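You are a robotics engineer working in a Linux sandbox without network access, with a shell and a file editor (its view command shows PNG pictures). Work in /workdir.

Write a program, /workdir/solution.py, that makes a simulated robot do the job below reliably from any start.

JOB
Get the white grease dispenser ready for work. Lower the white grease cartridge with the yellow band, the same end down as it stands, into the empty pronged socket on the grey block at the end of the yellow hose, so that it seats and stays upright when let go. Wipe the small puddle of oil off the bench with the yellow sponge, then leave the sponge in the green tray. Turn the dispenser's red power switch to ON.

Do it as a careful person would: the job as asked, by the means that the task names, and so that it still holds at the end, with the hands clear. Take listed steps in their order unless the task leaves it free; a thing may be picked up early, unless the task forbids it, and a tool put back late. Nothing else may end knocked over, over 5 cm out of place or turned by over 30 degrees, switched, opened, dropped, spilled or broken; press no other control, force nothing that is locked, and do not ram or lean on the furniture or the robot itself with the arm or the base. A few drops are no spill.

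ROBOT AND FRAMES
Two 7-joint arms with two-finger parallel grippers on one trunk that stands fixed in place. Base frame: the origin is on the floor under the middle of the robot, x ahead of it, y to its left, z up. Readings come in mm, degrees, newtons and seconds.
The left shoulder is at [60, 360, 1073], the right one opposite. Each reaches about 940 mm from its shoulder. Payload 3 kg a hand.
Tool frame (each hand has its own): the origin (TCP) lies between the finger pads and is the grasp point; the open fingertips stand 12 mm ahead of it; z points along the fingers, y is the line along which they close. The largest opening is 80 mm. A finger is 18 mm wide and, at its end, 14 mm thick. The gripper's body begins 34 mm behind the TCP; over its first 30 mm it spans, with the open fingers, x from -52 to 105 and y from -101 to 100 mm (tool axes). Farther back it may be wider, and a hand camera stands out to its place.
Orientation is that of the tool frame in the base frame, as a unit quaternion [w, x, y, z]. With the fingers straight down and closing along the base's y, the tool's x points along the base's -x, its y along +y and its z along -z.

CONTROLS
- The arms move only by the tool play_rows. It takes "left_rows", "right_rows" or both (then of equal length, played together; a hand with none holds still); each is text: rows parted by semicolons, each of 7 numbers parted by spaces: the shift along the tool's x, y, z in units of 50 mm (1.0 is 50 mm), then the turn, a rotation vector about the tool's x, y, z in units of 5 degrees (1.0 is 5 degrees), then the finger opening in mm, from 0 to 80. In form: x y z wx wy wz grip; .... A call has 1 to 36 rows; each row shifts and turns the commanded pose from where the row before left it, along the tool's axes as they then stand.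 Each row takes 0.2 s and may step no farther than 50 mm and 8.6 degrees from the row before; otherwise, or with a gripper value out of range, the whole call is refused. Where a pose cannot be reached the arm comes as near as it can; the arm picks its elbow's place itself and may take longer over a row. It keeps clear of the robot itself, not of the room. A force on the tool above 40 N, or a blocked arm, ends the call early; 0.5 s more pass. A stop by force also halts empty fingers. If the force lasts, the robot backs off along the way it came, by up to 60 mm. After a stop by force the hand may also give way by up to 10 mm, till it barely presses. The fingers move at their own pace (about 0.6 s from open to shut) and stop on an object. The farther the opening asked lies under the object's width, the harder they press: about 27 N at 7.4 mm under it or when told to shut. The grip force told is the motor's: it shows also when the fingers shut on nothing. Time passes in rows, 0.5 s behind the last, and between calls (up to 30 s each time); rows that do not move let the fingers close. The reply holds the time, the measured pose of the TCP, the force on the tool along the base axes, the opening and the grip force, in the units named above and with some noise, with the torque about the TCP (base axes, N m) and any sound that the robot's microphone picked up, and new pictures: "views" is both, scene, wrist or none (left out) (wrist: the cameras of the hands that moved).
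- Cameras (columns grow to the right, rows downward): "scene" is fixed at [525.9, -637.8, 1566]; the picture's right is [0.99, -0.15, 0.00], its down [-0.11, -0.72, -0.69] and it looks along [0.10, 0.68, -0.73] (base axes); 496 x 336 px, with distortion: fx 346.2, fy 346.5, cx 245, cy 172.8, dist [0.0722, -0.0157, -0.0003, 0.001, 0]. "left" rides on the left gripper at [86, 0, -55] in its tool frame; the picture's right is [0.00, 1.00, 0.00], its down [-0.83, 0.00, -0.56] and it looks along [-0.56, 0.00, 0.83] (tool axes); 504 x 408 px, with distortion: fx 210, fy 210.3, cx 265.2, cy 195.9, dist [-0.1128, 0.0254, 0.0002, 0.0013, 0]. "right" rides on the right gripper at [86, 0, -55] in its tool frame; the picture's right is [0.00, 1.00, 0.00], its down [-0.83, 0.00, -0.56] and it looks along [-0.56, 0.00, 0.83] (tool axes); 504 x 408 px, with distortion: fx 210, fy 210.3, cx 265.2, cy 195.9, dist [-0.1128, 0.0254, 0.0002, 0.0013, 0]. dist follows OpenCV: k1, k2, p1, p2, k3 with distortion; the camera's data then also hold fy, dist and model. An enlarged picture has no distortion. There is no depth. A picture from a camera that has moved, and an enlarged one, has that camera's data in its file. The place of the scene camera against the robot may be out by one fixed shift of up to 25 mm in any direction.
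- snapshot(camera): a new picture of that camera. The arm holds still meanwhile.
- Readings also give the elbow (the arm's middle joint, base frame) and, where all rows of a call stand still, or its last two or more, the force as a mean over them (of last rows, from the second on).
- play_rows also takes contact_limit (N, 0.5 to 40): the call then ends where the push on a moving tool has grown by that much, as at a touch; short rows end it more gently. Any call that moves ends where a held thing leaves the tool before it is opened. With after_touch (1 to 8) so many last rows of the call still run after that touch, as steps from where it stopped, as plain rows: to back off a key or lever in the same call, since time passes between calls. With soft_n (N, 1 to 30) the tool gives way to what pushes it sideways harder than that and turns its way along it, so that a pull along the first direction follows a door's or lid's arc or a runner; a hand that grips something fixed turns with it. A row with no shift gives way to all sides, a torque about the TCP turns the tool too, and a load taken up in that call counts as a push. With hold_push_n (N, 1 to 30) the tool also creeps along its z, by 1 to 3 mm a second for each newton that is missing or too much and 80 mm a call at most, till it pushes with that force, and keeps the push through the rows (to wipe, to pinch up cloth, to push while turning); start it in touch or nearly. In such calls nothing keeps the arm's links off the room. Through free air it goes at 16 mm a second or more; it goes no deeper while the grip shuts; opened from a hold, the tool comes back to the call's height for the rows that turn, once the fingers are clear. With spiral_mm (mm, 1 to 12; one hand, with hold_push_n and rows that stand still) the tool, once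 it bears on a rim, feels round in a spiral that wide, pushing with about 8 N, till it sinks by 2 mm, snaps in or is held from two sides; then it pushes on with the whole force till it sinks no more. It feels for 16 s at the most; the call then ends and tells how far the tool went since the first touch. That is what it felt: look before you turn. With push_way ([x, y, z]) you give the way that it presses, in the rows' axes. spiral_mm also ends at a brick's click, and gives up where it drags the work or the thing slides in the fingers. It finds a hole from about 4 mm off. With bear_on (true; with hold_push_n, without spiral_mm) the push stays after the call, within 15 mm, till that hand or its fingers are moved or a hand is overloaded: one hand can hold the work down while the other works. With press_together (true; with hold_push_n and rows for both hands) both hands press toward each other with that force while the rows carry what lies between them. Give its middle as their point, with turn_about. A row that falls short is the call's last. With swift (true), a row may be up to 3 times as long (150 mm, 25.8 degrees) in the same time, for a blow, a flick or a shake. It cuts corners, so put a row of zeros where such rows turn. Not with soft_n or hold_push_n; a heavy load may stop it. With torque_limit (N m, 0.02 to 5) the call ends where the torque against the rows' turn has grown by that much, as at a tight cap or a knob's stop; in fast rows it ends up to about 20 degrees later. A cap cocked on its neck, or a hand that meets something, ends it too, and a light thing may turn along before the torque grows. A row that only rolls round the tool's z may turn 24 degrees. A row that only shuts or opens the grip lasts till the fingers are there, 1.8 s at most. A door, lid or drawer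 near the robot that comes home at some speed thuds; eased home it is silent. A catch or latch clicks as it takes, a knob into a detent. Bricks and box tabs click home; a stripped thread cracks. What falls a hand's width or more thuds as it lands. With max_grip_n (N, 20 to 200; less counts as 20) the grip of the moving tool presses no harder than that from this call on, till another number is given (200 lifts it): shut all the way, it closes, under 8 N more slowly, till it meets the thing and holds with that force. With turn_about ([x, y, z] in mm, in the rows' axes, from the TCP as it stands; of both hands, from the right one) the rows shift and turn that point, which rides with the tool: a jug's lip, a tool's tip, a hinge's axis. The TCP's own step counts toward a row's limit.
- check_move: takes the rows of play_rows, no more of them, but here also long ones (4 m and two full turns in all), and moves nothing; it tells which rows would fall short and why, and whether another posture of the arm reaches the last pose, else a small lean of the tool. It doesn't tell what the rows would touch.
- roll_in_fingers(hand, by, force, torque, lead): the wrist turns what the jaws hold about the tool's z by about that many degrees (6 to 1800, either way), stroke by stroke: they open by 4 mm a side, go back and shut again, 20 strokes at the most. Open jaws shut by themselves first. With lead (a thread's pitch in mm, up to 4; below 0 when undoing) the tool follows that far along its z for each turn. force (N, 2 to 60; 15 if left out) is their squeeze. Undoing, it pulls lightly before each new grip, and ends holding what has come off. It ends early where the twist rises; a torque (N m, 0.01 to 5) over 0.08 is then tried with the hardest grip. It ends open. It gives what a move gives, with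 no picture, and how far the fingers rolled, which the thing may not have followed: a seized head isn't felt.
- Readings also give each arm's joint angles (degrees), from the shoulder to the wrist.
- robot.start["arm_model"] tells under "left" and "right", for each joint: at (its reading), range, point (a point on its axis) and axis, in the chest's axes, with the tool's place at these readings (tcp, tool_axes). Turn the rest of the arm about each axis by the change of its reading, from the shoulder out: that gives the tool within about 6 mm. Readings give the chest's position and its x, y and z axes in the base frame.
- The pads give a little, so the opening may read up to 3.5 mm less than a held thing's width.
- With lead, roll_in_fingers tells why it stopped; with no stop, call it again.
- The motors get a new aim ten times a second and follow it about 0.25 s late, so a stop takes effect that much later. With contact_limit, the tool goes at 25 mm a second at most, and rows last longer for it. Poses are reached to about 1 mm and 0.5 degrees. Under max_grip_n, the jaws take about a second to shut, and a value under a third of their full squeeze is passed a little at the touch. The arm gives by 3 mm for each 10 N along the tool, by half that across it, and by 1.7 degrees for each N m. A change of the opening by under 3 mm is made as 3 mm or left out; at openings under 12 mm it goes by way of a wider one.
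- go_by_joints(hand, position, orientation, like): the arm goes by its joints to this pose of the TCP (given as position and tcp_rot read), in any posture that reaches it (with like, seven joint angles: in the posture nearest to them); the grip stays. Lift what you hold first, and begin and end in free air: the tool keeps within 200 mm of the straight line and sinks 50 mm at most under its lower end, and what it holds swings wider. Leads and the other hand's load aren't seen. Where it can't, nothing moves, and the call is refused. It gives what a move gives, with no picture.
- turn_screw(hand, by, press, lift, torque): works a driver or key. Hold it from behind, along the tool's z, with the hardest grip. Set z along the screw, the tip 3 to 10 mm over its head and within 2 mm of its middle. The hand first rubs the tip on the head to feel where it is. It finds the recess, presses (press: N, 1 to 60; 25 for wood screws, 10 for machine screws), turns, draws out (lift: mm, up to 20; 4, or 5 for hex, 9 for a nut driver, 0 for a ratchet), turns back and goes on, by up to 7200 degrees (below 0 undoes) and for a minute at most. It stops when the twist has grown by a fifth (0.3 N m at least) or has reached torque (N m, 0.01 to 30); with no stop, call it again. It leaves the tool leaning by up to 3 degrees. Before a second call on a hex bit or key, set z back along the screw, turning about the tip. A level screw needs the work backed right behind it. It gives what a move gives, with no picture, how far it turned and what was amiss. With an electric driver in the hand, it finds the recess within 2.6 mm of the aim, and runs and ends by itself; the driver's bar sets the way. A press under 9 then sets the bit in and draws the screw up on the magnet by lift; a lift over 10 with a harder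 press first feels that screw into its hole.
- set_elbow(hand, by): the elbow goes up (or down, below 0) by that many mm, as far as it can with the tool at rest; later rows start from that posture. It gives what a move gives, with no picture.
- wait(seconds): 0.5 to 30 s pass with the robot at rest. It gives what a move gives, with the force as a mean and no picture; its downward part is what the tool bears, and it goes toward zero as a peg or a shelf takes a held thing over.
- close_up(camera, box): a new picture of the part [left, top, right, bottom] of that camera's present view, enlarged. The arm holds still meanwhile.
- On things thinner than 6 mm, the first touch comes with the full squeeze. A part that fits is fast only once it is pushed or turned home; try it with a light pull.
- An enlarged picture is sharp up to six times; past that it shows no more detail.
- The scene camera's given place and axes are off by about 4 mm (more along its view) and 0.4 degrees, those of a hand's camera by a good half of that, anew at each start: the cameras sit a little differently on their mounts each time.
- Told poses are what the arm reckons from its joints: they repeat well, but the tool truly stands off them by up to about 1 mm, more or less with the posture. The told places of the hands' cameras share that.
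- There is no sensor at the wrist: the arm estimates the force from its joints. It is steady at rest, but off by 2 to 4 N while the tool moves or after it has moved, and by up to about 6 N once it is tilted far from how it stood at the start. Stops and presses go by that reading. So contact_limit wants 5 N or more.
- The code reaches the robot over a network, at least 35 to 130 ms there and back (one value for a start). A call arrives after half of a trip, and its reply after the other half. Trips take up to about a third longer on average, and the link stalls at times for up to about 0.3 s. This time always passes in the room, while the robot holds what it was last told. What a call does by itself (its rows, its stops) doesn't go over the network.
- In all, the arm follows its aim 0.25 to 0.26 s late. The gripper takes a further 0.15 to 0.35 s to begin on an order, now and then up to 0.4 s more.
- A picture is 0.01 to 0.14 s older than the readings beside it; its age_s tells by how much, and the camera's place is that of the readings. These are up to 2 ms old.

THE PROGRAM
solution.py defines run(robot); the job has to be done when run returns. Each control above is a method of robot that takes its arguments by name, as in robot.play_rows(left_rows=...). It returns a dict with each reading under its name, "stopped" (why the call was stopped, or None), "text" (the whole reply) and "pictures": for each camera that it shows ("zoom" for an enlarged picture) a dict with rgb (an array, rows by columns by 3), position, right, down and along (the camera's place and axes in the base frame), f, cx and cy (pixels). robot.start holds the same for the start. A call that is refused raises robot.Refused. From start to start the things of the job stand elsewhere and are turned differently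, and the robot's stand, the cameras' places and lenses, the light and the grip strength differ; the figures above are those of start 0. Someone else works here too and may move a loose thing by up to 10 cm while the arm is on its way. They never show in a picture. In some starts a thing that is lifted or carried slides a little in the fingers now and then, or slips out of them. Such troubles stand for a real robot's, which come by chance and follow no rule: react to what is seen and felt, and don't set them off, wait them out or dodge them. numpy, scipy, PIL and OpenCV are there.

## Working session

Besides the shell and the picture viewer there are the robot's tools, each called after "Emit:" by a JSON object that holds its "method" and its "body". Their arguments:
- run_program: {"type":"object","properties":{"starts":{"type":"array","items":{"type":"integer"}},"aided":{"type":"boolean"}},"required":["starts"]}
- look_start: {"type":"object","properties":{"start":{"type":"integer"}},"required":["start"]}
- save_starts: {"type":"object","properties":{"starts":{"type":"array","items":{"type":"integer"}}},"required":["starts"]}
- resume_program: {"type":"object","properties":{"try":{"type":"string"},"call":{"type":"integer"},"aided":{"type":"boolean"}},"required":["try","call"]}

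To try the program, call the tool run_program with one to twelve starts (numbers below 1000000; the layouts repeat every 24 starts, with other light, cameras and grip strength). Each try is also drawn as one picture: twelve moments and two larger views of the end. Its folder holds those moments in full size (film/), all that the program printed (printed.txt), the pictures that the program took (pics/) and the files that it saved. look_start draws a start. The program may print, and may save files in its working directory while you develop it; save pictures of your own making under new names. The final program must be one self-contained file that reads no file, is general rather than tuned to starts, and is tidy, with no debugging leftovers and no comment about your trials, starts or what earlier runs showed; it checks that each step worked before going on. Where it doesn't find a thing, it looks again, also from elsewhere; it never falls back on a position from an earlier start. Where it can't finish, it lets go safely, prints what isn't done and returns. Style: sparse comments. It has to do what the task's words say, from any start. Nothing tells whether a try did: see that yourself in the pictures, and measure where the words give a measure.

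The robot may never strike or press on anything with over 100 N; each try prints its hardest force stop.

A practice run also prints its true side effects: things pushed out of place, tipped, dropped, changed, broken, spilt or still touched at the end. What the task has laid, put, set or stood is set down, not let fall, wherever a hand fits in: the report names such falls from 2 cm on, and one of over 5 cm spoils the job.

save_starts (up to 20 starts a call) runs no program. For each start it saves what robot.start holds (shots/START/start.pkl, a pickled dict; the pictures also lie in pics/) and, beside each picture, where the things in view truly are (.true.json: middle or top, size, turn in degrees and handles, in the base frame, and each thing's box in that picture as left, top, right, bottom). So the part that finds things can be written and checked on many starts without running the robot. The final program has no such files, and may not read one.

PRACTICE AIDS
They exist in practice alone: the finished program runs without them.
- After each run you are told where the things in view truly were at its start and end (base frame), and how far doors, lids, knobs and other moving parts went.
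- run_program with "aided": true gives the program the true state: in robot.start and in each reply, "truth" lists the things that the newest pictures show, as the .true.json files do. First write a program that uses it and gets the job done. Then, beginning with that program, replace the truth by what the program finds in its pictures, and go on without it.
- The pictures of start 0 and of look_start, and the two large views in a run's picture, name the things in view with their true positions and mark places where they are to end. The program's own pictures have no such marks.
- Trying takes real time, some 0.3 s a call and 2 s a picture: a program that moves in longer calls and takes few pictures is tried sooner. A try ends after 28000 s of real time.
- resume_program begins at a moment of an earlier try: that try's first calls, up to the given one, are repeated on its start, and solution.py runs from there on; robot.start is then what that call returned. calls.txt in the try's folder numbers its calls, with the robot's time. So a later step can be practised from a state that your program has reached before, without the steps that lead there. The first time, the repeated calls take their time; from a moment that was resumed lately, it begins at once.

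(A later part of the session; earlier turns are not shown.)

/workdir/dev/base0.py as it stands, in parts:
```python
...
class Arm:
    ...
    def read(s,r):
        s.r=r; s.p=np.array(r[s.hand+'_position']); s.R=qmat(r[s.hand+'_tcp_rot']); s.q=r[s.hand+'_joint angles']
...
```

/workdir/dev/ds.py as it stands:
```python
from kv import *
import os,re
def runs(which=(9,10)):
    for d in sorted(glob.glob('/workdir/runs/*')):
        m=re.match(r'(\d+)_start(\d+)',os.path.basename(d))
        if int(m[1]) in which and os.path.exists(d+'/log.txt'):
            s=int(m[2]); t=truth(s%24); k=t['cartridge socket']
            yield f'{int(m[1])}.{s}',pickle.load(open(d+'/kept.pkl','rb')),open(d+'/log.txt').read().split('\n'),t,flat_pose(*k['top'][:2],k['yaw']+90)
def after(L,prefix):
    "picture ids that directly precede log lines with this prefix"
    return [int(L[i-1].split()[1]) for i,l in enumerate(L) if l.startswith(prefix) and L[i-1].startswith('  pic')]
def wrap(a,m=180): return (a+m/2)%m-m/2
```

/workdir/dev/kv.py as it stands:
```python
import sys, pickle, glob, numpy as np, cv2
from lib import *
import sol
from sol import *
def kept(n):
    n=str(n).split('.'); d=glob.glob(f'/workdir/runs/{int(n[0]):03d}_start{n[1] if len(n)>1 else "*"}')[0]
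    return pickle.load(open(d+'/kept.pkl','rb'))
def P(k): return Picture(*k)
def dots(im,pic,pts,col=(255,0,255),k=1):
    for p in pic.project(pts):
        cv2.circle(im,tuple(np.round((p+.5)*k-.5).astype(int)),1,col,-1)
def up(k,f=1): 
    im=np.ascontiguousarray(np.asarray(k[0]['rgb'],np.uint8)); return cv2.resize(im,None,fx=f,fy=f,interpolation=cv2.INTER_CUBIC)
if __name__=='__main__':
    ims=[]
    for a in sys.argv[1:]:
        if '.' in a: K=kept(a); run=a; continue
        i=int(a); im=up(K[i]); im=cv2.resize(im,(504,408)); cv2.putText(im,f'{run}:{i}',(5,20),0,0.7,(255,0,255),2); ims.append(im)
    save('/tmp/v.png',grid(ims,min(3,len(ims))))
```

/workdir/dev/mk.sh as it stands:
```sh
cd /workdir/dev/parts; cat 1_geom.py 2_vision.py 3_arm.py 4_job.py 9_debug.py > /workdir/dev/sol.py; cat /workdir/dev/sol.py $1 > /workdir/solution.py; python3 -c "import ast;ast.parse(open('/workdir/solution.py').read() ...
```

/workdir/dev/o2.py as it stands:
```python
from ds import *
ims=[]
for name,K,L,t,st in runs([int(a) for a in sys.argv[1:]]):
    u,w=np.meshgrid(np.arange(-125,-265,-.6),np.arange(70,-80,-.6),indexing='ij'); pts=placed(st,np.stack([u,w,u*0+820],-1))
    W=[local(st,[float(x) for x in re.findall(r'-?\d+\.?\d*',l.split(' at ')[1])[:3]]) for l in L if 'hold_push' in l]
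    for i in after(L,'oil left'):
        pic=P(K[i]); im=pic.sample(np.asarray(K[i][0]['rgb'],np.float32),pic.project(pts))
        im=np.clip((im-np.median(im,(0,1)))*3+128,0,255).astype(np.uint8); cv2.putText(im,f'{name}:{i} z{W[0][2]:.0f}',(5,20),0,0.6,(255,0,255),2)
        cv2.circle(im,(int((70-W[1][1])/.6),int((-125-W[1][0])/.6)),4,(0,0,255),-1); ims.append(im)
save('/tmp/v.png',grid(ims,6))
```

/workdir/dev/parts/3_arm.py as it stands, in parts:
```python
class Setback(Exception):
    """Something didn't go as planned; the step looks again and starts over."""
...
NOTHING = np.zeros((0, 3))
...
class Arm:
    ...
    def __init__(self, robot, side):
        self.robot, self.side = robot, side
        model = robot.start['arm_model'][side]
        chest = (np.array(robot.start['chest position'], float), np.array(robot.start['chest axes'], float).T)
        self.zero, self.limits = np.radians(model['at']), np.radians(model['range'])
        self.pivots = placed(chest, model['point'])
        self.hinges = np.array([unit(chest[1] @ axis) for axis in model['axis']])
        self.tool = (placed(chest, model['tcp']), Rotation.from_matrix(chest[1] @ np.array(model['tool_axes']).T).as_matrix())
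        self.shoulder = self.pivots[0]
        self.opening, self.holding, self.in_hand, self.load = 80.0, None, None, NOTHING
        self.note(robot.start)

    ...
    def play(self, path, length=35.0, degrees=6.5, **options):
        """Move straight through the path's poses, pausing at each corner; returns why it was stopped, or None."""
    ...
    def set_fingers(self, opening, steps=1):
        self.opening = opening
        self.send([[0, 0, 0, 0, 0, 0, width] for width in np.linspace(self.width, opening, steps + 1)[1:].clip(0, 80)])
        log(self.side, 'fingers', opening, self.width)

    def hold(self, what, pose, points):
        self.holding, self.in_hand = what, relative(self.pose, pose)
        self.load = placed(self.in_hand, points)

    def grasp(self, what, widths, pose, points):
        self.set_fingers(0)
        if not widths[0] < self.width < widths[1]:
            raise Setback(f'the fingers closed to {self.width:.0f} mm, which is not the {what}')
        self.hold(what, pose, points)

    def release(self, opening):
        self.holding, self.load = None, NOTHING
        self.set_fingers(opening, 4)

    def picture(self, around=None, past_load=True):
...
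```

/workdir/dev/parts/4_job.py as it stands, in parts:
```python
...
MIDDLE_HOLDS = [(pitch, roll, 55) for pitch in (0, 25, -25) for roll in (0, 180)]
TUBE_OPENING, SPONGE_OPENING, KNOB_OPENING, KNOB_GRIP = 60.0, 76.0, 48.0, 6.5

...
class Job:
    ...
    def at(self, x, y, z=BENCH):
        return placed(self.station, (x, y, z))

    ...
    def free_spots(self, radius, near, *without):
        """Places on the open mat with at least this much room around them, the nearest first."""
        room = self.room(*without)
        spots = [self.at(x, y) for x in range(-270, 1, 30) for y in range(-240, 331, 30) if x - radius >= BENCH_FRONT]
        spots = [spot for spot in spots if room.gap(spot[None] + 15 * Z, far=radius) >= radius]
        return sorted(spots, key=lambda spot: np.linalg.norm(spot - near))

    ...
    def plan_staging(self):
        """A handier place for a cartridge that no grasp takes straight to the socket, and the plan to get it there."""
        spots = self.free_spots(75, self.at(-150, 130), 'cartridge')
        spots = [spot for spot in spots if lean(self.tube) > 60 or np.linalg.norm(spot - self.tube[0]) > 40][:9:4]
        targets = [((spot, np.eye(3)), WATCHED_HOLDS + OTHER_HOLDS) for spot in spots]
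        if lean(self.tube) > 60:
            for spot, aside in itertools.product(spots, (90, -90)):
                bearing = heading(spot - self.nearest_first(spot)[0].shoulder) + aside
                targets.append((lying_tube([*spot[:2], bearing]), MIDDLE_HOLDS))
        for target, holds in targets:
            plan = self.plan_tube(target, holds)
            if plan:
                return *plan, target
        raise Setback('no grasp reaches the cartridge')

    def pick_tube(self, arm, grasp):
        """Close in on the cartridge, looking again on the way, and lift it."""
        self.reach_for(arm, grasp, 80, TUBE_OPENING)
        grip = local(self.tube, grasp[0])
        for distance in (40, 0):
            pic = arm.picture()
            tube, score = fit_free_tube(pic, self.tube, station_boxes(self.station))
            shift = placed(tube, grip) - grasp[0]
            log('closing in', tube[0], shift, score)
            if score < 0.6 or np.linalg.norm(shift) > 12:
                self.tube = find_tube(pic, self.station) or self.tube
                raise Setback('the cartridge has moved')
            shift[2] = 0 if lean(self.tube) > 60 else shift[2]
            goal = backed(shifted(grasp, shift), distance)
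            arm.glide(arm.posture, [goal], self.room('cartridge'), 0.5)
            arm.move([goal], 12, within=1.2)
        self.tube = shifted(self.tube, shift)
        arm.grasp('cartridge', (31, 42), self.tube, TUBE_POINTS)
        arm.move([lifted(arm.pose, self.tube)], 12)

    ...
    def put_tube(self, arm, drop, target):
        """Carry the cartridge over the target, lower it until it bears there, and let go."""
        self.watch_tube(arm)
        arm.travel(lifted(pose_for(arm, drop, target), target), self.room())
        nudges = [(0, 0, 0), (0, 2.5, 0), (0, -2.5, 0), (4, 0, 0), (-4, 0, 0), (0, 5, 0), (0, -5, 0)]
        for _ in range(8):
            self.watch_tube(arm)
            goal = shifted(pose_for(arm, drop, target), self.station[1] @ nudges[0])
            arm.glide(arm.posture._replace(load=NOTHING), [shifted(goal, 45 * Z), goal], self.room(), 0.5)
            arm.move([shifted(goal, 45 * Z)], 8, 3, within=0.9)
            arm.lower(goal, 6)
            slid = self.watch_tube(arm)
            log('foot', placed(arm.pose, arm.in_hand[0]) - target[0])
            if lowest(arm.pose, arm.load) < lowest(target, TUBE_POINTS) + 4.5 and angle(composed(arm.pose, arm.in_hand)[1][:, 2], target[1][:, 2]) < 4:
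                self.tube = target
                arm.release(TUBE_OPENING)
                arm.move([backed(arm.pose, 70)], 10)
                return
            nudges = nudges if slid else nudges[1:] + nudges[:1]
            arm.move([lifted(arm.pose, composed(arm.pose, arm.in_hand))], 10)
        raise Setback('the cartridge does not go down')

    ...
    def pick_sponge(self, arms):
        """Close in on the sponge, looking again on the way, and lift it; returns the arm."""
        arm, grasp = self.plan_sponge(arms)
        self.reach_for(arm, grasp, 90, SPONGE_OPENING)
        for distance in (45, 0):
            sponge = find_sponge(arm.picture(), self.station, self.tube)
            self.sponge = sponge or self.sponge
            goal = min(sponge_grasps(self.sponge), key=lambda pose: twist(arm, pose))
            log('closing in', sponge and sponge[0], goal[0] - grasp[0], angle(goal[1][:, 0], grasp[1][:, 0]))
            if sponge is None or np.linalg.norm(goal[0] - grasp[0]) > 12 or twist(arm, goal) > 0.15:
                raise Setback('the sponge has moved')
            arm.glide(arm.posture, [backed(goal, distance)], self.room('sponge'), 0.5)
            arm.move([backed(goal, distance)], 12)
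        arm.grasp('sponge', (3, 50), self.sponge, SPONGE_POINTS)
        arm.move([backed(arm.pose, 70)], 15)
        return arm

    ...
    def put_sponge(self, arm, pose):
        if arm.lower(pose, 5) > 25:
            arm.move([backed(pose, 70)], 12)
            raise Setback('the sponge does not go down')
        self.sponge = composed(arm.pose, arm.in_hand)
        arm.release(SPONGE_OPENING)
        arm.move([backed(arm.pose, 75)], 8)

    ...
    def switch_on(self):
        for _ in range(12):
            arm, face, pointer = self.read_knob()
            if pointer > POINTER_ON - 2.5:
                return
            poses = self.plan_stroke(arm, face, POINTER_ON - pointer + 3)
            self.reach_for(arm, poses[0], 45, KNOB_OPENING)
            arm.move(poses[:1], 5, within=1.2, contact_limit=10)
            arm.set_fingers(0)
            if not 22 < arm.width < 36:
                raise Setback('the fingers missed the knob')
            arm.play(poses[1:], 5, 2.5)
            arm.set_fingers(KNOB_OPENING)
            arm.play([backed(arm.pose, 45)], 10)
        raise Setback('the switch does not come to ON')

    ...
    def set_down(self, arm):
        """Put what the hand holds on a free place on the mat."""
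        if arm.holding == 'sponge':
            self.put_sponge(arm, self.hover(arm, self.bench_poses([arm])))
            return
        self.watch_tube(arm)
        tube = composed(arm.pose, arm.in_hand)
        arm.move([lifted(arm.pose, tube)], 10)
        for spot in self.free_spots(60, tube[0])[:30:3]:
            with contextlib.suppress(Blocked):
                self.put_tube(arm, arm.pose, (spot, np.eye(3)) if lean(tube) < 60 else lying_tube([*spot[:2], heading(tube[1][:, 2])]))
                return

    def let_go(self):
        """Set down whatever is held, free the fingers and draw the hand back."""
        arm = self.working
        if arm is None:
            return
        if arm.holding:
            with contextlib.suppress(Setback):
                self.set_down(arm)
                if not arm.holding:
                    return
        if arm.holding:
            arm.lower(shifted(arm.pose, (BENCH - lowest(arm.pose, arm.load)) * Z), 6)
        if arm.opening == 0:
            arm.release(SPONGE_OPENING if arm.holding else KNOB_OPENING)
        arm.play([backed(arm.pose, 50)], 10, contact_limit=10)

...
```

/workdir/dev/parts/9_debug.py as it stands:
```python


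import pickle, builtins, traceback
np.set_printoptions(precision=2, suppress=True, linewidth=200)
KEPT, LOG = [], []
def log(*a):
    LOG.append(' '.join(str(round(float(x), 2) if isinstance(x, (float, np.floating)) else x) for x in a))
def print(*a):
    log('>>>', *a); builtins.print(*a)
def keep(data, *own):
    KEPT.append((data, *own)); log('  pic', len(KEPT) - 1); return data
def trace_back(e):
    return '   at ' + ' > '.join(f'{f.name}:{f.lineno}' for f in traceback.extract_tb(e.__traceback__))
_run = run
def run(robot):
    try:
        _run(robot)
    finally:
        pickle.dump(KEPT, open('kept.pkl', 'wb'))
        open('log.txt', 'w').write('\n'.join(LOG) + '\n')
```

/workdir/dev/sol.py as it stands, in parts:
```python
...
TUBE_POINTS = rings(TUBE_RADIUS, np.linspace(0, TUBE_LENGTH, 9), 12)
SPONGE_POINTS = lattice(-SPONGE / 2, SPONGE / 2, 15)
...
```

View /tmp/v.png

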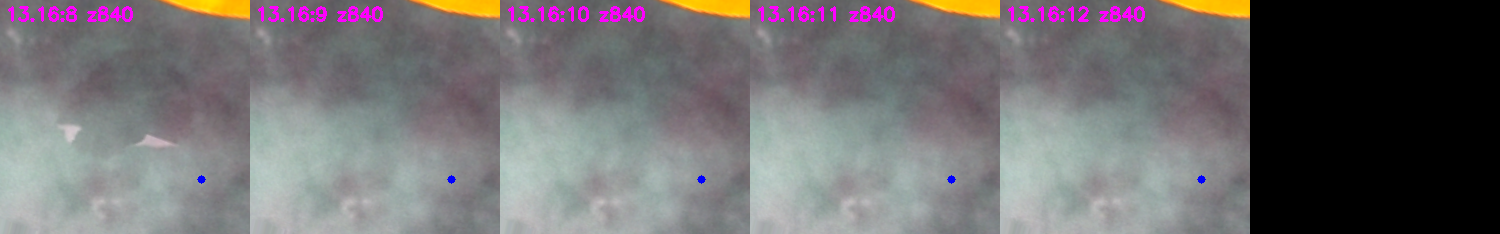

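```bash
cd /workdir/dev; python3 - <<'E'
s=open('parts/3_arm.py').read()
s=s.replace("""        self.opening, self.holding, self.in_hand, self.load = 80.0, None, None, NOTHING
""","""        self.opening = self.opening_before = 80.0
        self.holding, self.in_hand, self.load = None, None, NOTHING
""")
s=s.replace("""    def grasp(self, what, widths, pose, points):
        self.set_fingers(0)
        if not widths[0] < self.width < widths[1]:
            raise Setback(f'the fingers closed to {self.width:.0f} mm, which is not the {what}')
        self.hold(what, pose, points)

    def release(self, opening):
        self.holding, self.load = None, NOTHING
        self.set_fingers(opening, 4)
""","""    def grasp(self, what, least, most):
        self.opening_before = self.opening
        self.set_fingers(0)
        if not least < self.width < most:
            raise Setback(f'the fingers closed to {self.width:.0f} mm, which is not the {what}')

    def release(self):
        self.holding, self.load = None, NOTHING
        self.set_fingers(self.opening_before, 4)
""")
open('parts/3_arm.py','w').write(s)
s=open('parts/4_job.py').read()
s=s.replace("""        arm.grasp('cartridge', (31, 42), self.tube, TUBE_POINTS)
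""","""        arm.grasp('cartridge', 31, 42)
        arm.hold('cartridge', self.tube, TUBE_POINTS)
""")
s=s.replace("""        arm.grasp('sponge', (3, 50), self.sponge, SPONGE_POINTS)
""","""        arm.grasp('sponge', 3, 50)
        arm.hold('sponge', self.sponge, SPONGE_POINTS)
""")
s=s.replace("""            arm.set_fingers(0)
            if not 22 < arm.width < 36:
                raise Setback('the fingers missed the knob')
            arm.play(poses[1:], 5, 2.5)
            arm.set_fingers(KNOB_OPENING)
""","""            arm.grasp('knob', 22, 36)
            arm.play(poses[1:], 5, 2.5)
            arm.release()
""")
s=s.replace("arm.release(TUBE_OPENING)","arm.release()").replace("arm.release(SPONGE_OPENING if arm.holding else KNOB_OPENING)","arm.release()").replace("arm.release(SPONGE_OPENING)","arm.release()")
s=s.replace("self.free_spots(60, tube[0])[:30:3]","self.free_spots(60, self.at(*HANDY_PLACE))[:30:3]").replace("self.free_spots(75, self.at(-150, 130), 'cartridge')","self.free_spots(75, self.at(*HANDY_PLACE), 'cartridge')")
s=s.replace("TUBE_OPENING, SPONGE_OPENING, KNOB","HANDY_PLACE = (-150, 150)\nTUBE_OPENING, SPONGE_OPENING, KNOB",1)
s=s.replace("""                self.set_down(arm)
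                if not arm.holding:
                    return
""","""                self.set_down(arm)
""")
open('parts/4_job.py','w').write(s)
E
sh mk.sh; grep -n "release(" parts/4_job.py
```

```text
320:                arm.release()
398:        arm.release()
592:            arm.release()
622:            arm.release()
```

Emit:
{"method": "run_program", "body": {"starts": [100,101,102,103,104,105,106,107,108,109,110,111]}}

```text
start 100: the program ran to its end; ended at 180 s after 110 calls; force stops 0; side effects: none; picture: runs/014_start100/film.png
truly, at the start (base frame, mm): grease cartridge middle [842.0, 345.0, 882.0], turned 125.0 degrees; cartridge socket top [890.0, 115.0, 860.0], turned -90.0 degrees; sponge middle [670.0, 230.0, 835.0]; parts tray middle [668.0, -250.0, 845.0], turned 87.0 degrees; grease dispenser power switch middle [795.0, -206.0, 905.0], turned to 0.0 degrees (shut 0.0, open 90.0); grease dispenser dose button middle [801.0, -294.0, 905.0], slid to -0.0 (shut 0.0, open 2.0); grease dispenser grease nozzle middle [890.0, -30.0, 1025.0], slid to -0.0 (shut 0.0, open 77.0); solder pot power switch middle [795.0, 520.0, 905.0], turned to 0.0 degrees (shut 0.0, open 90.0); coil bench right drawer middle [709.0, -170.0, 721.0], slid to 0.0 (shut 0.0, open 336.0)
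truly, at the end (base frame, mm): grease cartridge middle [889.0, 116.0, 922.0], turned 54.0 degrees; cartridge socket top [890.0, 115.0, 860.0], turned -90.0 degrees; sponge middle [669.0, -254.0, 840.0]; parts tray middle [668.0, -250.0, 845.0], turned 87.0 degrees; grease dispenser power switch middle [795.0, -206.0, 905.0], turned to 90.0 degrees (shut 0.0, open 90.0)
truly, parts that move: grease dispenser power switch turns from 0 (shut) to 90 (open) degrees: 0 at the start, 0 to 90 on the way, 90 at the end; grease dispenser dose button slides from 0 (shut) to 2 (open) mm: -0 at the start, -0 to -0 on the way, -0 at the end; grease dispenser grease nozzle slides from 0 (shut) to 77 (open) mm: -0 at the start, -0 to -0 on the way, -0 at the end; solder pot power switch turns from 0 (shut) to 90 (open) degrees: 0 at the start, 0 to 0 on the way, 0 at the end; coil bench right drawer slides from 0 (shut) to 336 (open) mm: 0 at the start, 0 to 0 on the way, 0 at the end; staking press left button slides from 0 (shut) to 2 (open) mm: -0 at the start, -0 to -0 on the way, -0 at the end
Done.

start 101: the program ran to its end; ended at 189 s after 111 calls; force stops 0; side effects: none; picture: runs/014_start101/film.png
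truly, at the start (base frame, mm): grease cartridge middle [905.0, 273.0, 882.0], turned -135.0 degrees; cartridge socket top [890.0, 65.0, 860.0], turned -90.0 degrees; sponge middle [670.0, 180.0, 835.0]; parts tray middle [692.0, -271.0, 845.0], turned -178.0 degrees; grease dispenser power switch middle [795.0, -256.0, 905.0], turned to 0.0 degrees (shut 0.0, open 90.0); grease dispenser dose button middle [801.0, -344.0, 905.0], slid to -0.0 (shut 0.0, open 2.0); solder pot power switch middle [795.0, 470.0, 905.0], turned to 0.0 degrees (shut 0.0, open 90.0)
truly, at the end (base frame, mm): grease cartridge middle [889.0, 64.0, 922.0], turned 161.0 degrees; cartridge socket top [890.0, 65.0, 860.0], turned -90.0 degrees; sponge middle [693.0, -274.0, 840.0]; parts tray middle [692.0, -271.0, 845.0], turned -178.0 degrees; grease dispenser power switch middle [795.0, -256.0, 905.0], turned to 90.0 degrees (shut 0.0, open 90.0)
truly, parts that move: grease dispenser power switch turns from 0 (shut) to 90 (open) degrees: 0 at the start, 0 to 90 on the way, 90 at the end; grease dispenser dose button slides from 0 (shut) to 2 (open) mm: -0 at the start, -0 to -0 on the way, -0 at the end; solder pot power switch turns from 0 (shut) to 90 (open) degrees: 0 at the start, 0 to 0 on the way, 0 at the end; grease dispenser grease nozzle slides from 0 (shut) to 77 (open) mm: -0 at the start, -0 to -0 on the way, -0 at the end; coil bench right drawer slides from 0 (shut) to 336 (open) mm: 0 at the start, 0 to 0 on the way, 0 at the end
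Done.

start 102: the program ran to its end; ended at 170 s after 97 calls; force stops 0; side effects: none; picture: runs/014_start102/film.png
truly, at the start (base frame, mm): grease cartridge middle [773.0, 266.0, 882.0], turned 91.0 degrees; cartridge socket top [890.0, 15.0, 860.0], turned -90.0 degrees; sponge middle [670.0, 130.0, 835.0]; parts tray middle [635.0, -239.0, 845.0], turned -94.0 degrees; grease dispenser power switch middle [795.0, -306.0, 905.0], turned to 0.0 degrees (shut 0.0, open 90.0); grease dispenser grease nozzle middle [890.0, -130.0, 1025.0], slid to -0.0 (shut 0.0, open 77.0); grease dispenser dose button middle [801.0, -394.0, 905.0], slid to -0.0 (shut 0.0, open 2.0); solder pot power switch middle [795.0, 420.0, 905.0], turned to 0.0 degrees (shut 0.0, open 90.0); coil bench right drawer middle [709.0, -270.0, 721.0], slid to 0.0 (shut 0.0, open 336.0)
truly, at the end (base frame, mm): grease cartridge middle [890.0, 14.0, 922.0], turned 71.0 degrees; cartridge socket top [890.0, 15.0, 860.0], turned -90.0 degrees; sponge middle [635.0, -240.0, 840.0]; parts tray middle [635.0, -239.0, 845.0], turned -94.0 degrees; grease dispenser power switch middle [795.0, -306.0, 905.0], turned to 90.0 degrees (shut 0.0, open 90.0)
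truly, parts that move: grease dispenser power switch turns from 0 (shut) to 90 (open) degrees: 0 at the start, 0 to 90 on the way, 90 at the end; grease dispenser grease nozzle slides from 0 (shut) to 77 (open) mm: -0 at the start, -0 to -0 on the way, -0 at the end; grease dispenser dose button slides from 0 (shut) to 2 (open) mm: -0 at the start, -0 to -0 on the way, -0 at the end; solder pot power switch turns from 0 (shut) to 90 (open) degrees: 0 at the start, 0 to 0 on the way, 0 at the end; coil bench right drawer slides from 0 (shut) to 336 (open) mm: 0 at the start, 0 to 0 on the way, 0 at the end; staking press left button slides from 0 (shut) to 2 (open) mm: -0 at the start, -0 to -0 on the way, -0 at the end
Done.

start 103: the program ran to its end; ended at 159 s after 98 calls; force stops 0; side effects: none; picture: runs/014_start103/film.png
truly, at the start (base frame, mm): grease cartridge middle [713.0, 316.0, 882.0], turned -22.0 degrees; cartridge socket top [890.0, 115.0, 860.0], turned -90.0 degrees; sponge middle [670.0, 230.0, 835.0]; parts tray middle [658.0, -61.0, 845.0], turned 23.0 degrees; grease dispenser power switch middle [795.0, -206.0, 905.0], turned to 0.0 degrees (shut 0.0, open 90.0); grease dispenser dose button middle [801.0, -294.0, 905.0], slid to -0.0 (shut 0.0, open 2.0); grease dispenser grease nozzle middle [890.0, -30.0, 1025.0], slid to -0.0 (shut 0.0, open 77.0); coil bench right drawer middle [709.0, -170.0, 721.0], slid to 0.0 (shut 0.0, open 336.0)
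truly, at the end (base frame, mm): grease cartridge middle [889.0, 118.0, 922.0], turned -52.0 degrees; cartridge socket top [890.0, 115.0, 860.0], turned -90.0 degrees; sponge middle [656.0, -64.0, 840.0]; parts tray middle [658.0, -61.0, 845.0], turned 23.0 degrees; grease dispenser power switch middle [795.0, -206.0, 905.0], turned to 90.0 degrees (shut 0.0, open 90.0)
truly, parts that move: grease dispenser power switch turns from 0 (shut) to 90 (open) degrees: 0 at the start, 0 to 90 on the way, 90 at the end; grease dispenser dose button slides from 0 (shut) to 2 (open) mm: -0 at the start, -0 to -0 on the way, -0 at the end; grease dispenser grease nozzle slides from 0 (shut) to 77 (open) mm: -0 at the start, -0 to -0 on the way, -0 at the end; coil bench right drawer slides from 0 (shut) to 336 (open) mm: 0 at the start, 0 to 0 on the way, 0 at the end; solder pot power switch turns from 0 (shut) to 90 (open) degrees: 0 at the start, 0 to 0 on the way, 0 at the end; staking press left button slides from 0 (shut) to 2 (open) mm: -0 at the start, -0 to -0 on the way, -0 at the end
Done.

start 104: the program ran to its end; ended at 156 s after 99 calls; force stops 0; side effects: none; picture: runs/014_start104/film.png
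truly, at the start (base frame, mm): grease cartridge middle [874.0, 185.0, 882.0], turned 99.0 degrees; cartridge socket top [890.0, 65.0, 860.0], turned -90.0 degrees; sponge middle [670.0, 180.0, 835.0]; parts tray middle [674.0, -117.0, 845.0], turned 176.0 degrees; grease dispenser power switch middle [795.0, -256.0, 905.0], turned to 0.0 degrees (shut 0.0, open 90.0); solder pot power switch middle [795.0, 470.0, 905.0], turned to 0.0 degrees (shut 0.0, open 90.0); grease dispenser grease nozzle middle [890.0, -80.0, 1025.0], slid to -0.0 (shut 0.0, open 77.0); grease dispenser dose button middle [801.0, -344.0, 905.0], slid to -0.0 (shut 0.0, open 2.0)
truly, at the end (base frame, mm): grease cartridge middle [890.0, 67.0, 922.0], turned 77.0 degrees; cartridge socket top [890.0, 65.0, 860.0], turned -90.0 degrees; sponge middle [676.0, -118.0, 840.0]; parts tray middle [674.0, -117.0, 845.0], turned 176.0 degrees; grease dispenser power switch middle [795.0, -256.0, 905.0], turned to 90.0 degrees (shut 0.0, open 90.0)
truly, parts that move: grease dispenser power switch turns from 0 (shut) to 90 (open) degrees: 0 at the start, 0 to 90 on the way, 90 at the end; solder pot power switch turns from 0 (shut) to 90 (open) degrees: 0 at the start, 0 to 0 on the way, 0 at the end; grease dispenser grease nozzle slides from 0 (shut) to 77 (open) mm: -0 at the start, -0 to -0 on the way, -0 at the end; grease dispenser dose button slides from 0 (shut) to 2 (open) mm: -0 at the start, -0 to -0 on the way, -0 at the end; coil bench right drawer slides from 0 (shut) to 336 (open) mm: 0 at the start, 0 to 0 on the way, 0 at the end; staking press left button slides from 0 (shut) to 2 (open) mm: -0 at the start, -0 to -0 on the way, -0 at the end
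Done.

start 105: the program ran to its end; ended at 182 s after 110 calls; force stops 0; side effects: none; picture: runs/014_start105/film.png
truly, at the start (base frame, mm): grease cartridge middle [864.0, 262.0, 882.0], turned -179.0 degrees; cartridge socket top [890.0, 65.0, 860.0], turned -90.0 degrees; sponge middle [670.0, 180.0, 835.0]; parts tray middle [674.0, -246.0, 845.0], turned 46.0 degrees; grease dispenser power switch middle [795.0, -256.0, 905.0], turned to 0.0 degrees (shut 0.0, open 90.0); grease dispenser dose button middle [801.0, -344.0, 905.0], slid to -0.0 (shut 0.0, open 2.0); grease dispenser grease nozzle middle [890.0, -80.0, 1025.0], slid to -0.0 (shut 0.0, open 77.0); solder pot power switch middle [795.0, 470.0, 905.0], turned to 0.0 degrees (shut 0.0, open 90.0)
truly, at the end (base frame, mm): grease cartridge middle [888.0, 66.0, 922.0], turned 151.0 degrees; cartridge socket top [890.0, 65.0, 860.0], turned -90.0 degrees; sponge middle [675.0, -247.0, 840.0]; parts tray middle [674.0, -246.0, 845.0], turned 46.0 degrees; grease dispenser power switch middle [795.0, -256.0, 905.0], turned to 90.0 degrees (shut 0.0, open 90.0)
truly, parts that move: grease dispenser power switch turns from 0 (shut) to 90 (open) degrees: 0 at the start, 0 to 90 on the way, 90 at the end; grease dispenser dose button slides from 0 (shut) to 2 (open) mm: -0 at the start, -0 to -0 on the way, -0 at the end; grease dispenser grease nozzle slides from 0 (shut) to 77 (open) mm: -0 at the start, -0 to -0 on the way, -0 at the end; solder pot power switch turns from 0 (shut) to 90 (open) degrees: 0 at the start, 0 to 0 on the way, 0 at the end; coil bench right drawer slides from 0 (shut) to 336 (open) mm: 0 at the start, 0 to 0 on the way, 0 at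 the end; staking press left button slides from 0 (shut) to 2 (open) mm: -0 at the start, -0 to -0 on the way, -0 at the end
Done.

start 106: the program ran to its end; ended at 189 s after 109 calls; force stops 0; side effects: none; picture: runs/014_start106/film.png
truly, at the start (base frame, mm): grease cartridge middle [773.0, 388.0, 882.0], turned -125.0 degrees; cartridge socket top [890.0, 115.0, 860.0], turned -90.0 degrees; sponge middle [670.0, 230.0, 835.0]; parts tray middle [655.0, -286.0, 845.0], turned 14.0 degrees; grease dispenser power switch middle [795.0, -206.0, 905.0], turned to 0.0 degrees (shut 0.0, open 90.0); grease dispenser dose button middle [801.0, -294.0, 905.0], slid to -0.0 (shut 0.0, open 2.0); grease dispenser grease nozzle middle [890.0, -30.0, 1025.0], slid to -0.0 (shut 0.0, open 77.0); coil bench right drawer middle [709.0, -170.0, 721.0], slid to 0.0 (shut 0.0, open 336.0); staking press left button middle [781.0, -650.0, 925.0], slid to -0.0 (shut 0.0, open 2.0)
truly, at the end (base frame, mm): grease cartridge middle [890.0, 114.0, 922.0], turned -165.0 degrees; cartridge socket top [890.0, 115.0, 860.0], turned -90.0 degrees; sponge middle [657.0, -286.0, 840.0]; parts tray middle [655.0, -286.0, 845.0], turned 14.0 degrees; grease dispenser power switch middle [795.0, -206.0, 905.0], turned to 90.0 degrees (shut 0.0, open 90.0)
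truly, parts that move: grease dispenser power switch turns from 0 (shut) to 90 (open) degrees: 0 at the start, 0 to 90 on the way, 90 at the end; grease dispenser dose button slides from 0 (shut) to 2 (open) mm: -0 at the start, -0 to -0 on the way, -0 at the end; grease dispenser grease nozzle slides from 0 (shut) to 77 (open) mm: -0 at the start, -0 to -0 on the way, -0 at the end; coil bench right drawer slides from 0 (shut) to 336 (open) mm: 0 at the start, 0 to 0 on the way, 0 at the end; staking press left button slides from 0 (shut) to 2 (open) mm: -0 at the start, -0 to -0 on the way, -0 at the end; solder pot power switch turns from 0 (shut) to 90 (open) degrees: 0 at the start, 0 to 0 on the way, 0 at the end
Done.

start 107: the program ran to its end; ended at 186 s after 111 calls; force stops 0; side effects: none; picture: runs/014_start107/film.png
truly, at the start (base frame, mm): grease cartridge middle [738.0, 247.0, 882.0], turned 42.0 degrees; cartridge socket top [890.0, 65.0, 860.0], turned -90.0 degrees; sponge middle [670.0, 180.0, 835.0]; parts tray middle [685.0, -228.0, 845.0], turned -105.0 degrees; grease dispenser power switch middle [795.0, -256.0, 905.0], turned to 0.0 degrees (shut 0.0, open 90.0); grease dispenser dose button middle [801.0, -344.0, 905.0], slid to -0.0 (shut 0.0, open 2.0); grease dispenser grease nozzle middle [890.0, -80.0, 1025.0], slid to -0.0 (shut 0.0, open 77.0)
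truly, at the end (base frame, mm): grease cartridge middle [890.0, 66.0, 922.0], turned 22.0 degrees; cartridge socket top [890.0, 65.0, 860.0], turned -90.0 degrees; sponge middle [684.0, -226.0, 840.0]; parts tray middle [685.0, -228.0, 845.0], turned -105.0 degrees; grease dispenser power switch middle [795.0, -256.0, 905.0], turned to 90.0 degrees (shut 0.0, open 90.0)
truly, parts that move: grease dispenser power switch turns from 0 (shut) to 90 (open) degrees: 0 at the start, 0 to 90 on the way, 90 at the end; grease dispenser dose button slides from 0 (shut) to 2 (open) mm: -0 at the start, -0 to -0 on the way, -0 at the end; grease dispenser grease nozzle slides from 0 (shut) to 77 (open) mm: -0 at the start, -0 to -0 on the way, -0 at the end; solder pot power switch turns from 0 (shut) to 90 (open) degrees: 0 at the start, 0 to 0 on the way, 0 at the end; coil bench right drawer slides from 0 (shut) to 336 (open) mm: 0 at the start, 0 to 0 on the way, 0 at the end; staking press left button slides from 0 (shut) to 2 (open) mm: -0 at the start, -0 to -0 on the way, -0 at the end
Done.

start 108: the program ran to its end; ended at 180 s after 109 calls; force stops 0; side effects: none; picture: runs/014_start108/film.png
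truly, at the start (base frame, mm): grease cartridge middle [732.0, 168.0, 882.0], turned -89.0 degrees; cartridge socket top [890.0, 65.0, 860.0], turned -90.0 degrees; sponge middle [670.0, 180.0, 835.0]; parts tray middle [689.0, -321.0, 845.0], turned -9.0 degrees; grease dispenser power switch middle [795.0, -256.0, 905.0], turned to 0.0 degrees (shut 0.0, open 90.0); grease dispenser dose button middle [801.0, -344.0, 905.0], slid to -0.0 (shut 0.0, open 2.0); solder pot power switch middle [795.0, 470.0, 905.0], turned to 0.0 degrees (shut 0.0, open 90.0); grease dispenser grease nozzle middle [890.0, -80.0, 1025.0], slid to -0.0 (shut 0.0, open 77.0); coil bench right drawer middle [709.0, -220.0, 721.0], slid to 0.0 (shut 0.0, open 336.0)
truly, at the end (base frame, mm): grease cartridge middle [890.0, 65.0, 922.0], turned -99.0 degrees; cartridge socket top [890.0, 65.0, 860.0], turned -90.0 degrees; sponge middle [686.0, -322.0, 840.0]; parts tray middle [689.0, -321.0, 845.0], turned -9.0 degrees; grease dispenser power switch middle [795.0, -256.0, 905.0], turned to 90.0 degrees (shut 0.0, open 90.0)
truly, parts that move: grease dispenser power switch turns from 0 (shut) to 90 (open) degrees: 0 at the start, 0 to 90 on the way, 90 at the end; grease dispenser dose button slides from 0 (shut) to 2 (open) mm: -0 at the start, -0 to -0 on the way, -0 at the end; solder pot power switch turns from 0 (shut) to 90 (open) degrees: 0 at the start, 0 to 0 on the way, 0 at the end; grease dispenser grease nozzle slides from 0 (shut) to 77 (open) mm: -0 at the start, -0 to -0 on the way, -0 at the end; coil bench right drawer slides from 0 (shut) to 336 (open) mm: 0 at the start, 0 to 0 on the way, 0 at the end; staking press left button slides from 0 (shut) to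 2 (open) mm: -0 at the start, -0 to -0 on the way, -0 at the end
Done.

start 109: the program ran to its end; ended at 177 s after 109 calls; force stops 0; side effects: none; picture: runs/014_start109/film.png
truly, at the start (base frame, mm): grease cartridge middle [780.0, 181.0, 882.0], turned -157.0 degrees; cartridge socket top [840.0, 15.0, 860.0], turned -90.0 degrees; sponge middle [620.0, 130.0, 835.0]; parts tray middle [596.0, -271.0, 845.0], turned -174.0 degrees; grease dispenser power switch middle [745.0, -306.0, 905.0], turned to 0.0 degrees (shut 0.0, open 90.0); grease dispenser dose button middle [751.0, -394.0, 905.0], slid to -0.0 (shut 0.0, open 2.0); grease dispenser grease nozzle middle [840.0, -130.0, 1025.0], slid to -0.0 (shut 0.0, open 77.0); solder pot power switch middle [745.0, 420.0, 905.0], turned to 0.0 degrees (shut 0.0, open 90.0); coil bench right drawer middle [659.0, -270.0, 721.0], slid to 0.0 (shut 0.0, open 336.0)
truly, at the end (base frame, mm): grease cartridge middle [839.0, 15.0, 922.0], turned -177.0 degrees; cartridge socket top [840.0, 15.0, 860.0], turned -90.0 degrees; sponge middle [597.0, -270.0, 840.0]; parts tray middle [596.0, -271.0, 845.0], turned -174.0 degrees; grease dispenser power switch middle [745.0, -306.0, 905.0], turned to 90.0 degrees (shut 0.0, open 90.0); solder pot power switch middle [745.0, 420.0, 905.0], turned to 0.0 degrees (shut 0.0, open 90.0); grease dispenser dose button middle [751.0, -394.0, 905.0], slid to -0.0 (shut 0.0, open 2.0)
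truly, parts that move: grease dispenser power switch turns from 0 (shut) to 90 (open) degrees: 0 at the start, 0 to 90 on the way, 90 at the end; grease dispenser dose button slides from 0 (shut) to 2 (open) mm: -0 at the start, -0 to -0 on the way, -0 at the end; grease dispenser grease nozzle slides from 0 (shut) to 77 (open) mm: -0 at the start, -0 to -0 on the way, -0 at the end; solder pot power switch turns from 0 (shut) to 90 (open) degrees: 0 at the start, 0 to 0 on the way, 0 at the end; coil bench right drawer slides from 0 (shut) to 336 (open) mm: 0 at the start, 0 to 0 on the way, 0 at the end
Done.

start 110: the program ran to its end; ended at 163 s after 92 calls; force stops 0; side effects: none; picture: runs/014_start110/film.png
truly, at the start (base frame, mm): grease cartridge middle [375.0, 785.0, 882.0], turned -49.0 degrees; cartridge socket top [583.0, 605.0, 860.0], turned -45.0 degrees; sponge middle [347.0, 530.0, 835.0]; parts tray middle [624.0, 255.0, 845.0], turned 87.0 degrees; grease dispenser power switch middle [743.0, 310.0, 905.0], turned to 0.0 degrees (shut 0.0, open 90.0); grease dispenser grease nozzle middle [686.0, 502.0, 1025.0], slid to -0.0 (shut 0.0, open 77.0); solder pot power switch middle [230.0, 824.0, 905.0], turned to 0.0 degrees (shut 0.0, open 90.0); grease dispenser dose button middle [809.0, 252.0, 905.0], slid to -0.0 (shut 0.0, open 2.0)
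truly, at the end (base frame, mm): grease cartridge middle [582.0, 604.0, 922.0], turned -169.0 degrees; cartridge socket top [583.0, 605.0, 860.0], turned -45.0 degrees; sponge middle [623.0, 259.0, 840.0]; parts tray middle [624.0, 255.0, 845.0], turned 87.0 degrees; grease dispenser power switch middle [743.0, 310.0, 905.0], turned to 90.0 degrees (shut 0.0, open 90.0); grease dispenser grease nozzle middle [686.0, 502.0, 1025.0], slid to -0.0 (shut 0.0, open 77.0)
truly, parts that move: grease dispenser power switch turns from 0 (shut) to 90 (open) degrees: 0 at the start, 0 to 90 on the way, 90 at the end; grease dispenser grease nozzle slides from 0 (shut) to 77 (open) mm: -0 at the start, -0 to -0 on the way, -0 at the end; solder pot power switch turns from 0 (shut) to 90 (open) degrees: 0 at the start, 0 to 0 on the way, 0 at the end; grease dispenser dose button slides from 0 (shut) to 2 (open) mm: -0 at the start, -0 to -0 on the way, -0 at the end; coil bench right drawer slides from 0 (shut) to 336 (open) mm: 0 at the start, 0 to 0 on the way, 0 at the end; staking press left button slides from 0 (shut) to 2 (open) mm: -0 at the start, -0 to -0 on the way, -0 at the end
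Done.

start 111: the program ran to its end; ended at 167 s after 98 calls; force stops 0; side effects: none; picture: runs/014_start111/film.png
truly, at the start (base frame, mm): grease cartridge middle [737.0, 282.0, 882.0], turned -106.0 degrees; cartridge socket top [890.0, 65.0, 860.0], turned -90.0 degrees; sponge middle [670.0, 180.0, 835.0]; parts tray middle [634.0, -157.0, 845.0], turned 90.0 degrees; grease dispenser power switch middle [795.0, -256.0, 905.0], turned to 0.0 degrees (shut 0.0, open 90.0); grease dispenser dose button middle [801.0, -344.0, 905.0], slid to -0.0 (shut 0.0, open 2.0); solder pot power switch middle [795.0, 470.0, 905.0], turned to 0.0 degrees (shut 0.0, open 90.0); grease dispenser grease nozzle middle [890.0, -80.0, 1025.0], slid to -0.0 (shut 0.0, open 77.0)
truly, at the end (base frame, mm): grease cartridge middle [890.0, 66.0, 922.0], turned -127.0 degrees; cartridge socket top [890.0, 65.0, 860.0], turned -90.0 degrees; sponge middle [634.0, -159.0, 840.0]; parts tray middle [634.0, -157.0, 845.0], turned 90.0 degrees; grease dispenser power switch middle [795.0, -256.0, 905.0], turned to 90.0 degrees (shut 0.0, open 90.0)
truly, parts that move: grease dispenser power switch turns from 0 (shut) to 90 (open) degrees: 0 at the start, 0 to 90 on the way, 90 at the end; grease dispenser dose button slides from 0 (shut) to 2 (open) mm: -0 at the start, -0 to -0 on the way, -0 at the end; solder pot power switch turns from 0 (shut) to 90 (open) degrees: 0 at the start, 0 to 0 on the way, 0 at the end; grease dispenser grease nozzle slides from 0 (shut) to 77 (open) mm: -0 at the start, -0 to -0 on the way, -0 at the end; coil bench right drawer slides from 0 (shut) to 336 (open) mm: 0 at the start, 0 to 0 on the way, 0 at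 the end; staking press left button slides from 0 (shut) to 2 (open) mm: -0 at the start, -0 to -0 on the way, -0 at the end
Done.
```

```bash
cd /workdir/dev; cp ../solution.py /workdir/dev/good_debug_1.py; python3 sm.py 14; python3 o2.py 14; grep -h "in hand" ../runs/014*/log.txt | awk '{print $NF}' | sort -n | head -5; grep -h stopped ../runs/014*/log.txt | grep -v "touch asked" | cut -c1-200 | head
```

```text
100 foot [[-0.87 -0.03 -2.03]] seated [[-0.49 -0.81 -2.93]] oil [[] 11664] trays 2 strokes [33, 33, 26.01] knob ['-44.8', '-11.5', '21.9', '43.6']  [Done.]
101 foot [[0.46 0.7 -1.79]] seated [[0.04 -0.83 -1.65]] oil [[] 11871] trays 2 strokes [33, 33, 23.88] knob ['-44.9', '-11.4', '24.1', '44.9']  [Done.]
102 foot [[-0.41 -0.66 -3.73]] seated [[0.21 -0.35 -4.29]] oil [[] 11628] trays 2 strokes [33, 33, 28.17] knob ['-45.4', '-12.9', '19.8', '45.0']  [Done.]
103 foot [[-0.12 0.21 -1.98]] seated [[-0.03 0.55 -1.37]] oil [[] 10899] trays 2 strokes [33, 33, 25.53] knob ['-44.0', '-12.2', '22.4', '44.5']  [Done.]
104 foot [[0.48 0.72 -1.75]] seated [[0.44 0.79 -2.89]] oil [[] 11608] trays 2 strokes [33, 33, 25.61] knob ['-45.6', '-11.6', '22.3', '43.7']  [Done.]
105 foot [[-1.41 0.57 -1.98]] seated [[-1.01 0.71 -2.71]] oil [[] 11723] trays 2 strokes [33, 33, 25.79] knob ['-44.4', '-12.0', '22.2', '44.3']  [Done.]
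106 foot [[1.53 -0.25 -1.62]] seated [[1.52 -2.13 -1.51]] oil [[] 11755] trays 2 strokes [33, 33, 22.64] knob ['-44.8', '-10.5', '25.3', '44.8']  [Done.]
107 foot [[-0.1 0.23 -1.12]] seated [[0.52 -0.3 -2.59]] oil [[] 11896] trays 2 strokes [33, 33, 22.39] knob ['-45.0', '-10.9', '25.6', '44.9']  [Done.]
108 foot [[0.49 0.17 -2.71]] seated [[0.72 -1.44 -3.52]] oil [[] 11788] trays 2 strokes [33, 33, 26.78] knob ['-44.9', '-12.0', '21.2', '45.2']  [Done.]
109 foot [[-0.61 -0.08 -0.43]] seated [[0.3 0.41 -0.38]] oil [[] 11599] trays 2 strokes [16, 16, 33, 28.17] knob ['-44.5', '-29.2', '-14.2', '19.8', '44.2']  [Done.]
110 foot [[0.17 -0.5 -2.52]] seated [[0.88 -0.62 -3.05]] oil [[] 11947] trays 2 strokes [33, 33, 27.9] knob ['-44.8', '-11.5', '20.1', '44.8']  [Done.]
111 foot [[-0.66 -0.91 -1.66]] seated [[-0.19 -0.33 -1.86]] oil [[] 11549] trays 2 strokes [33, 33, 25.9] knob ['-44.6', '-12.0', '22.0', '44.8']  [Done.]
0.77
0.78
0.8
0.83
0.83
```

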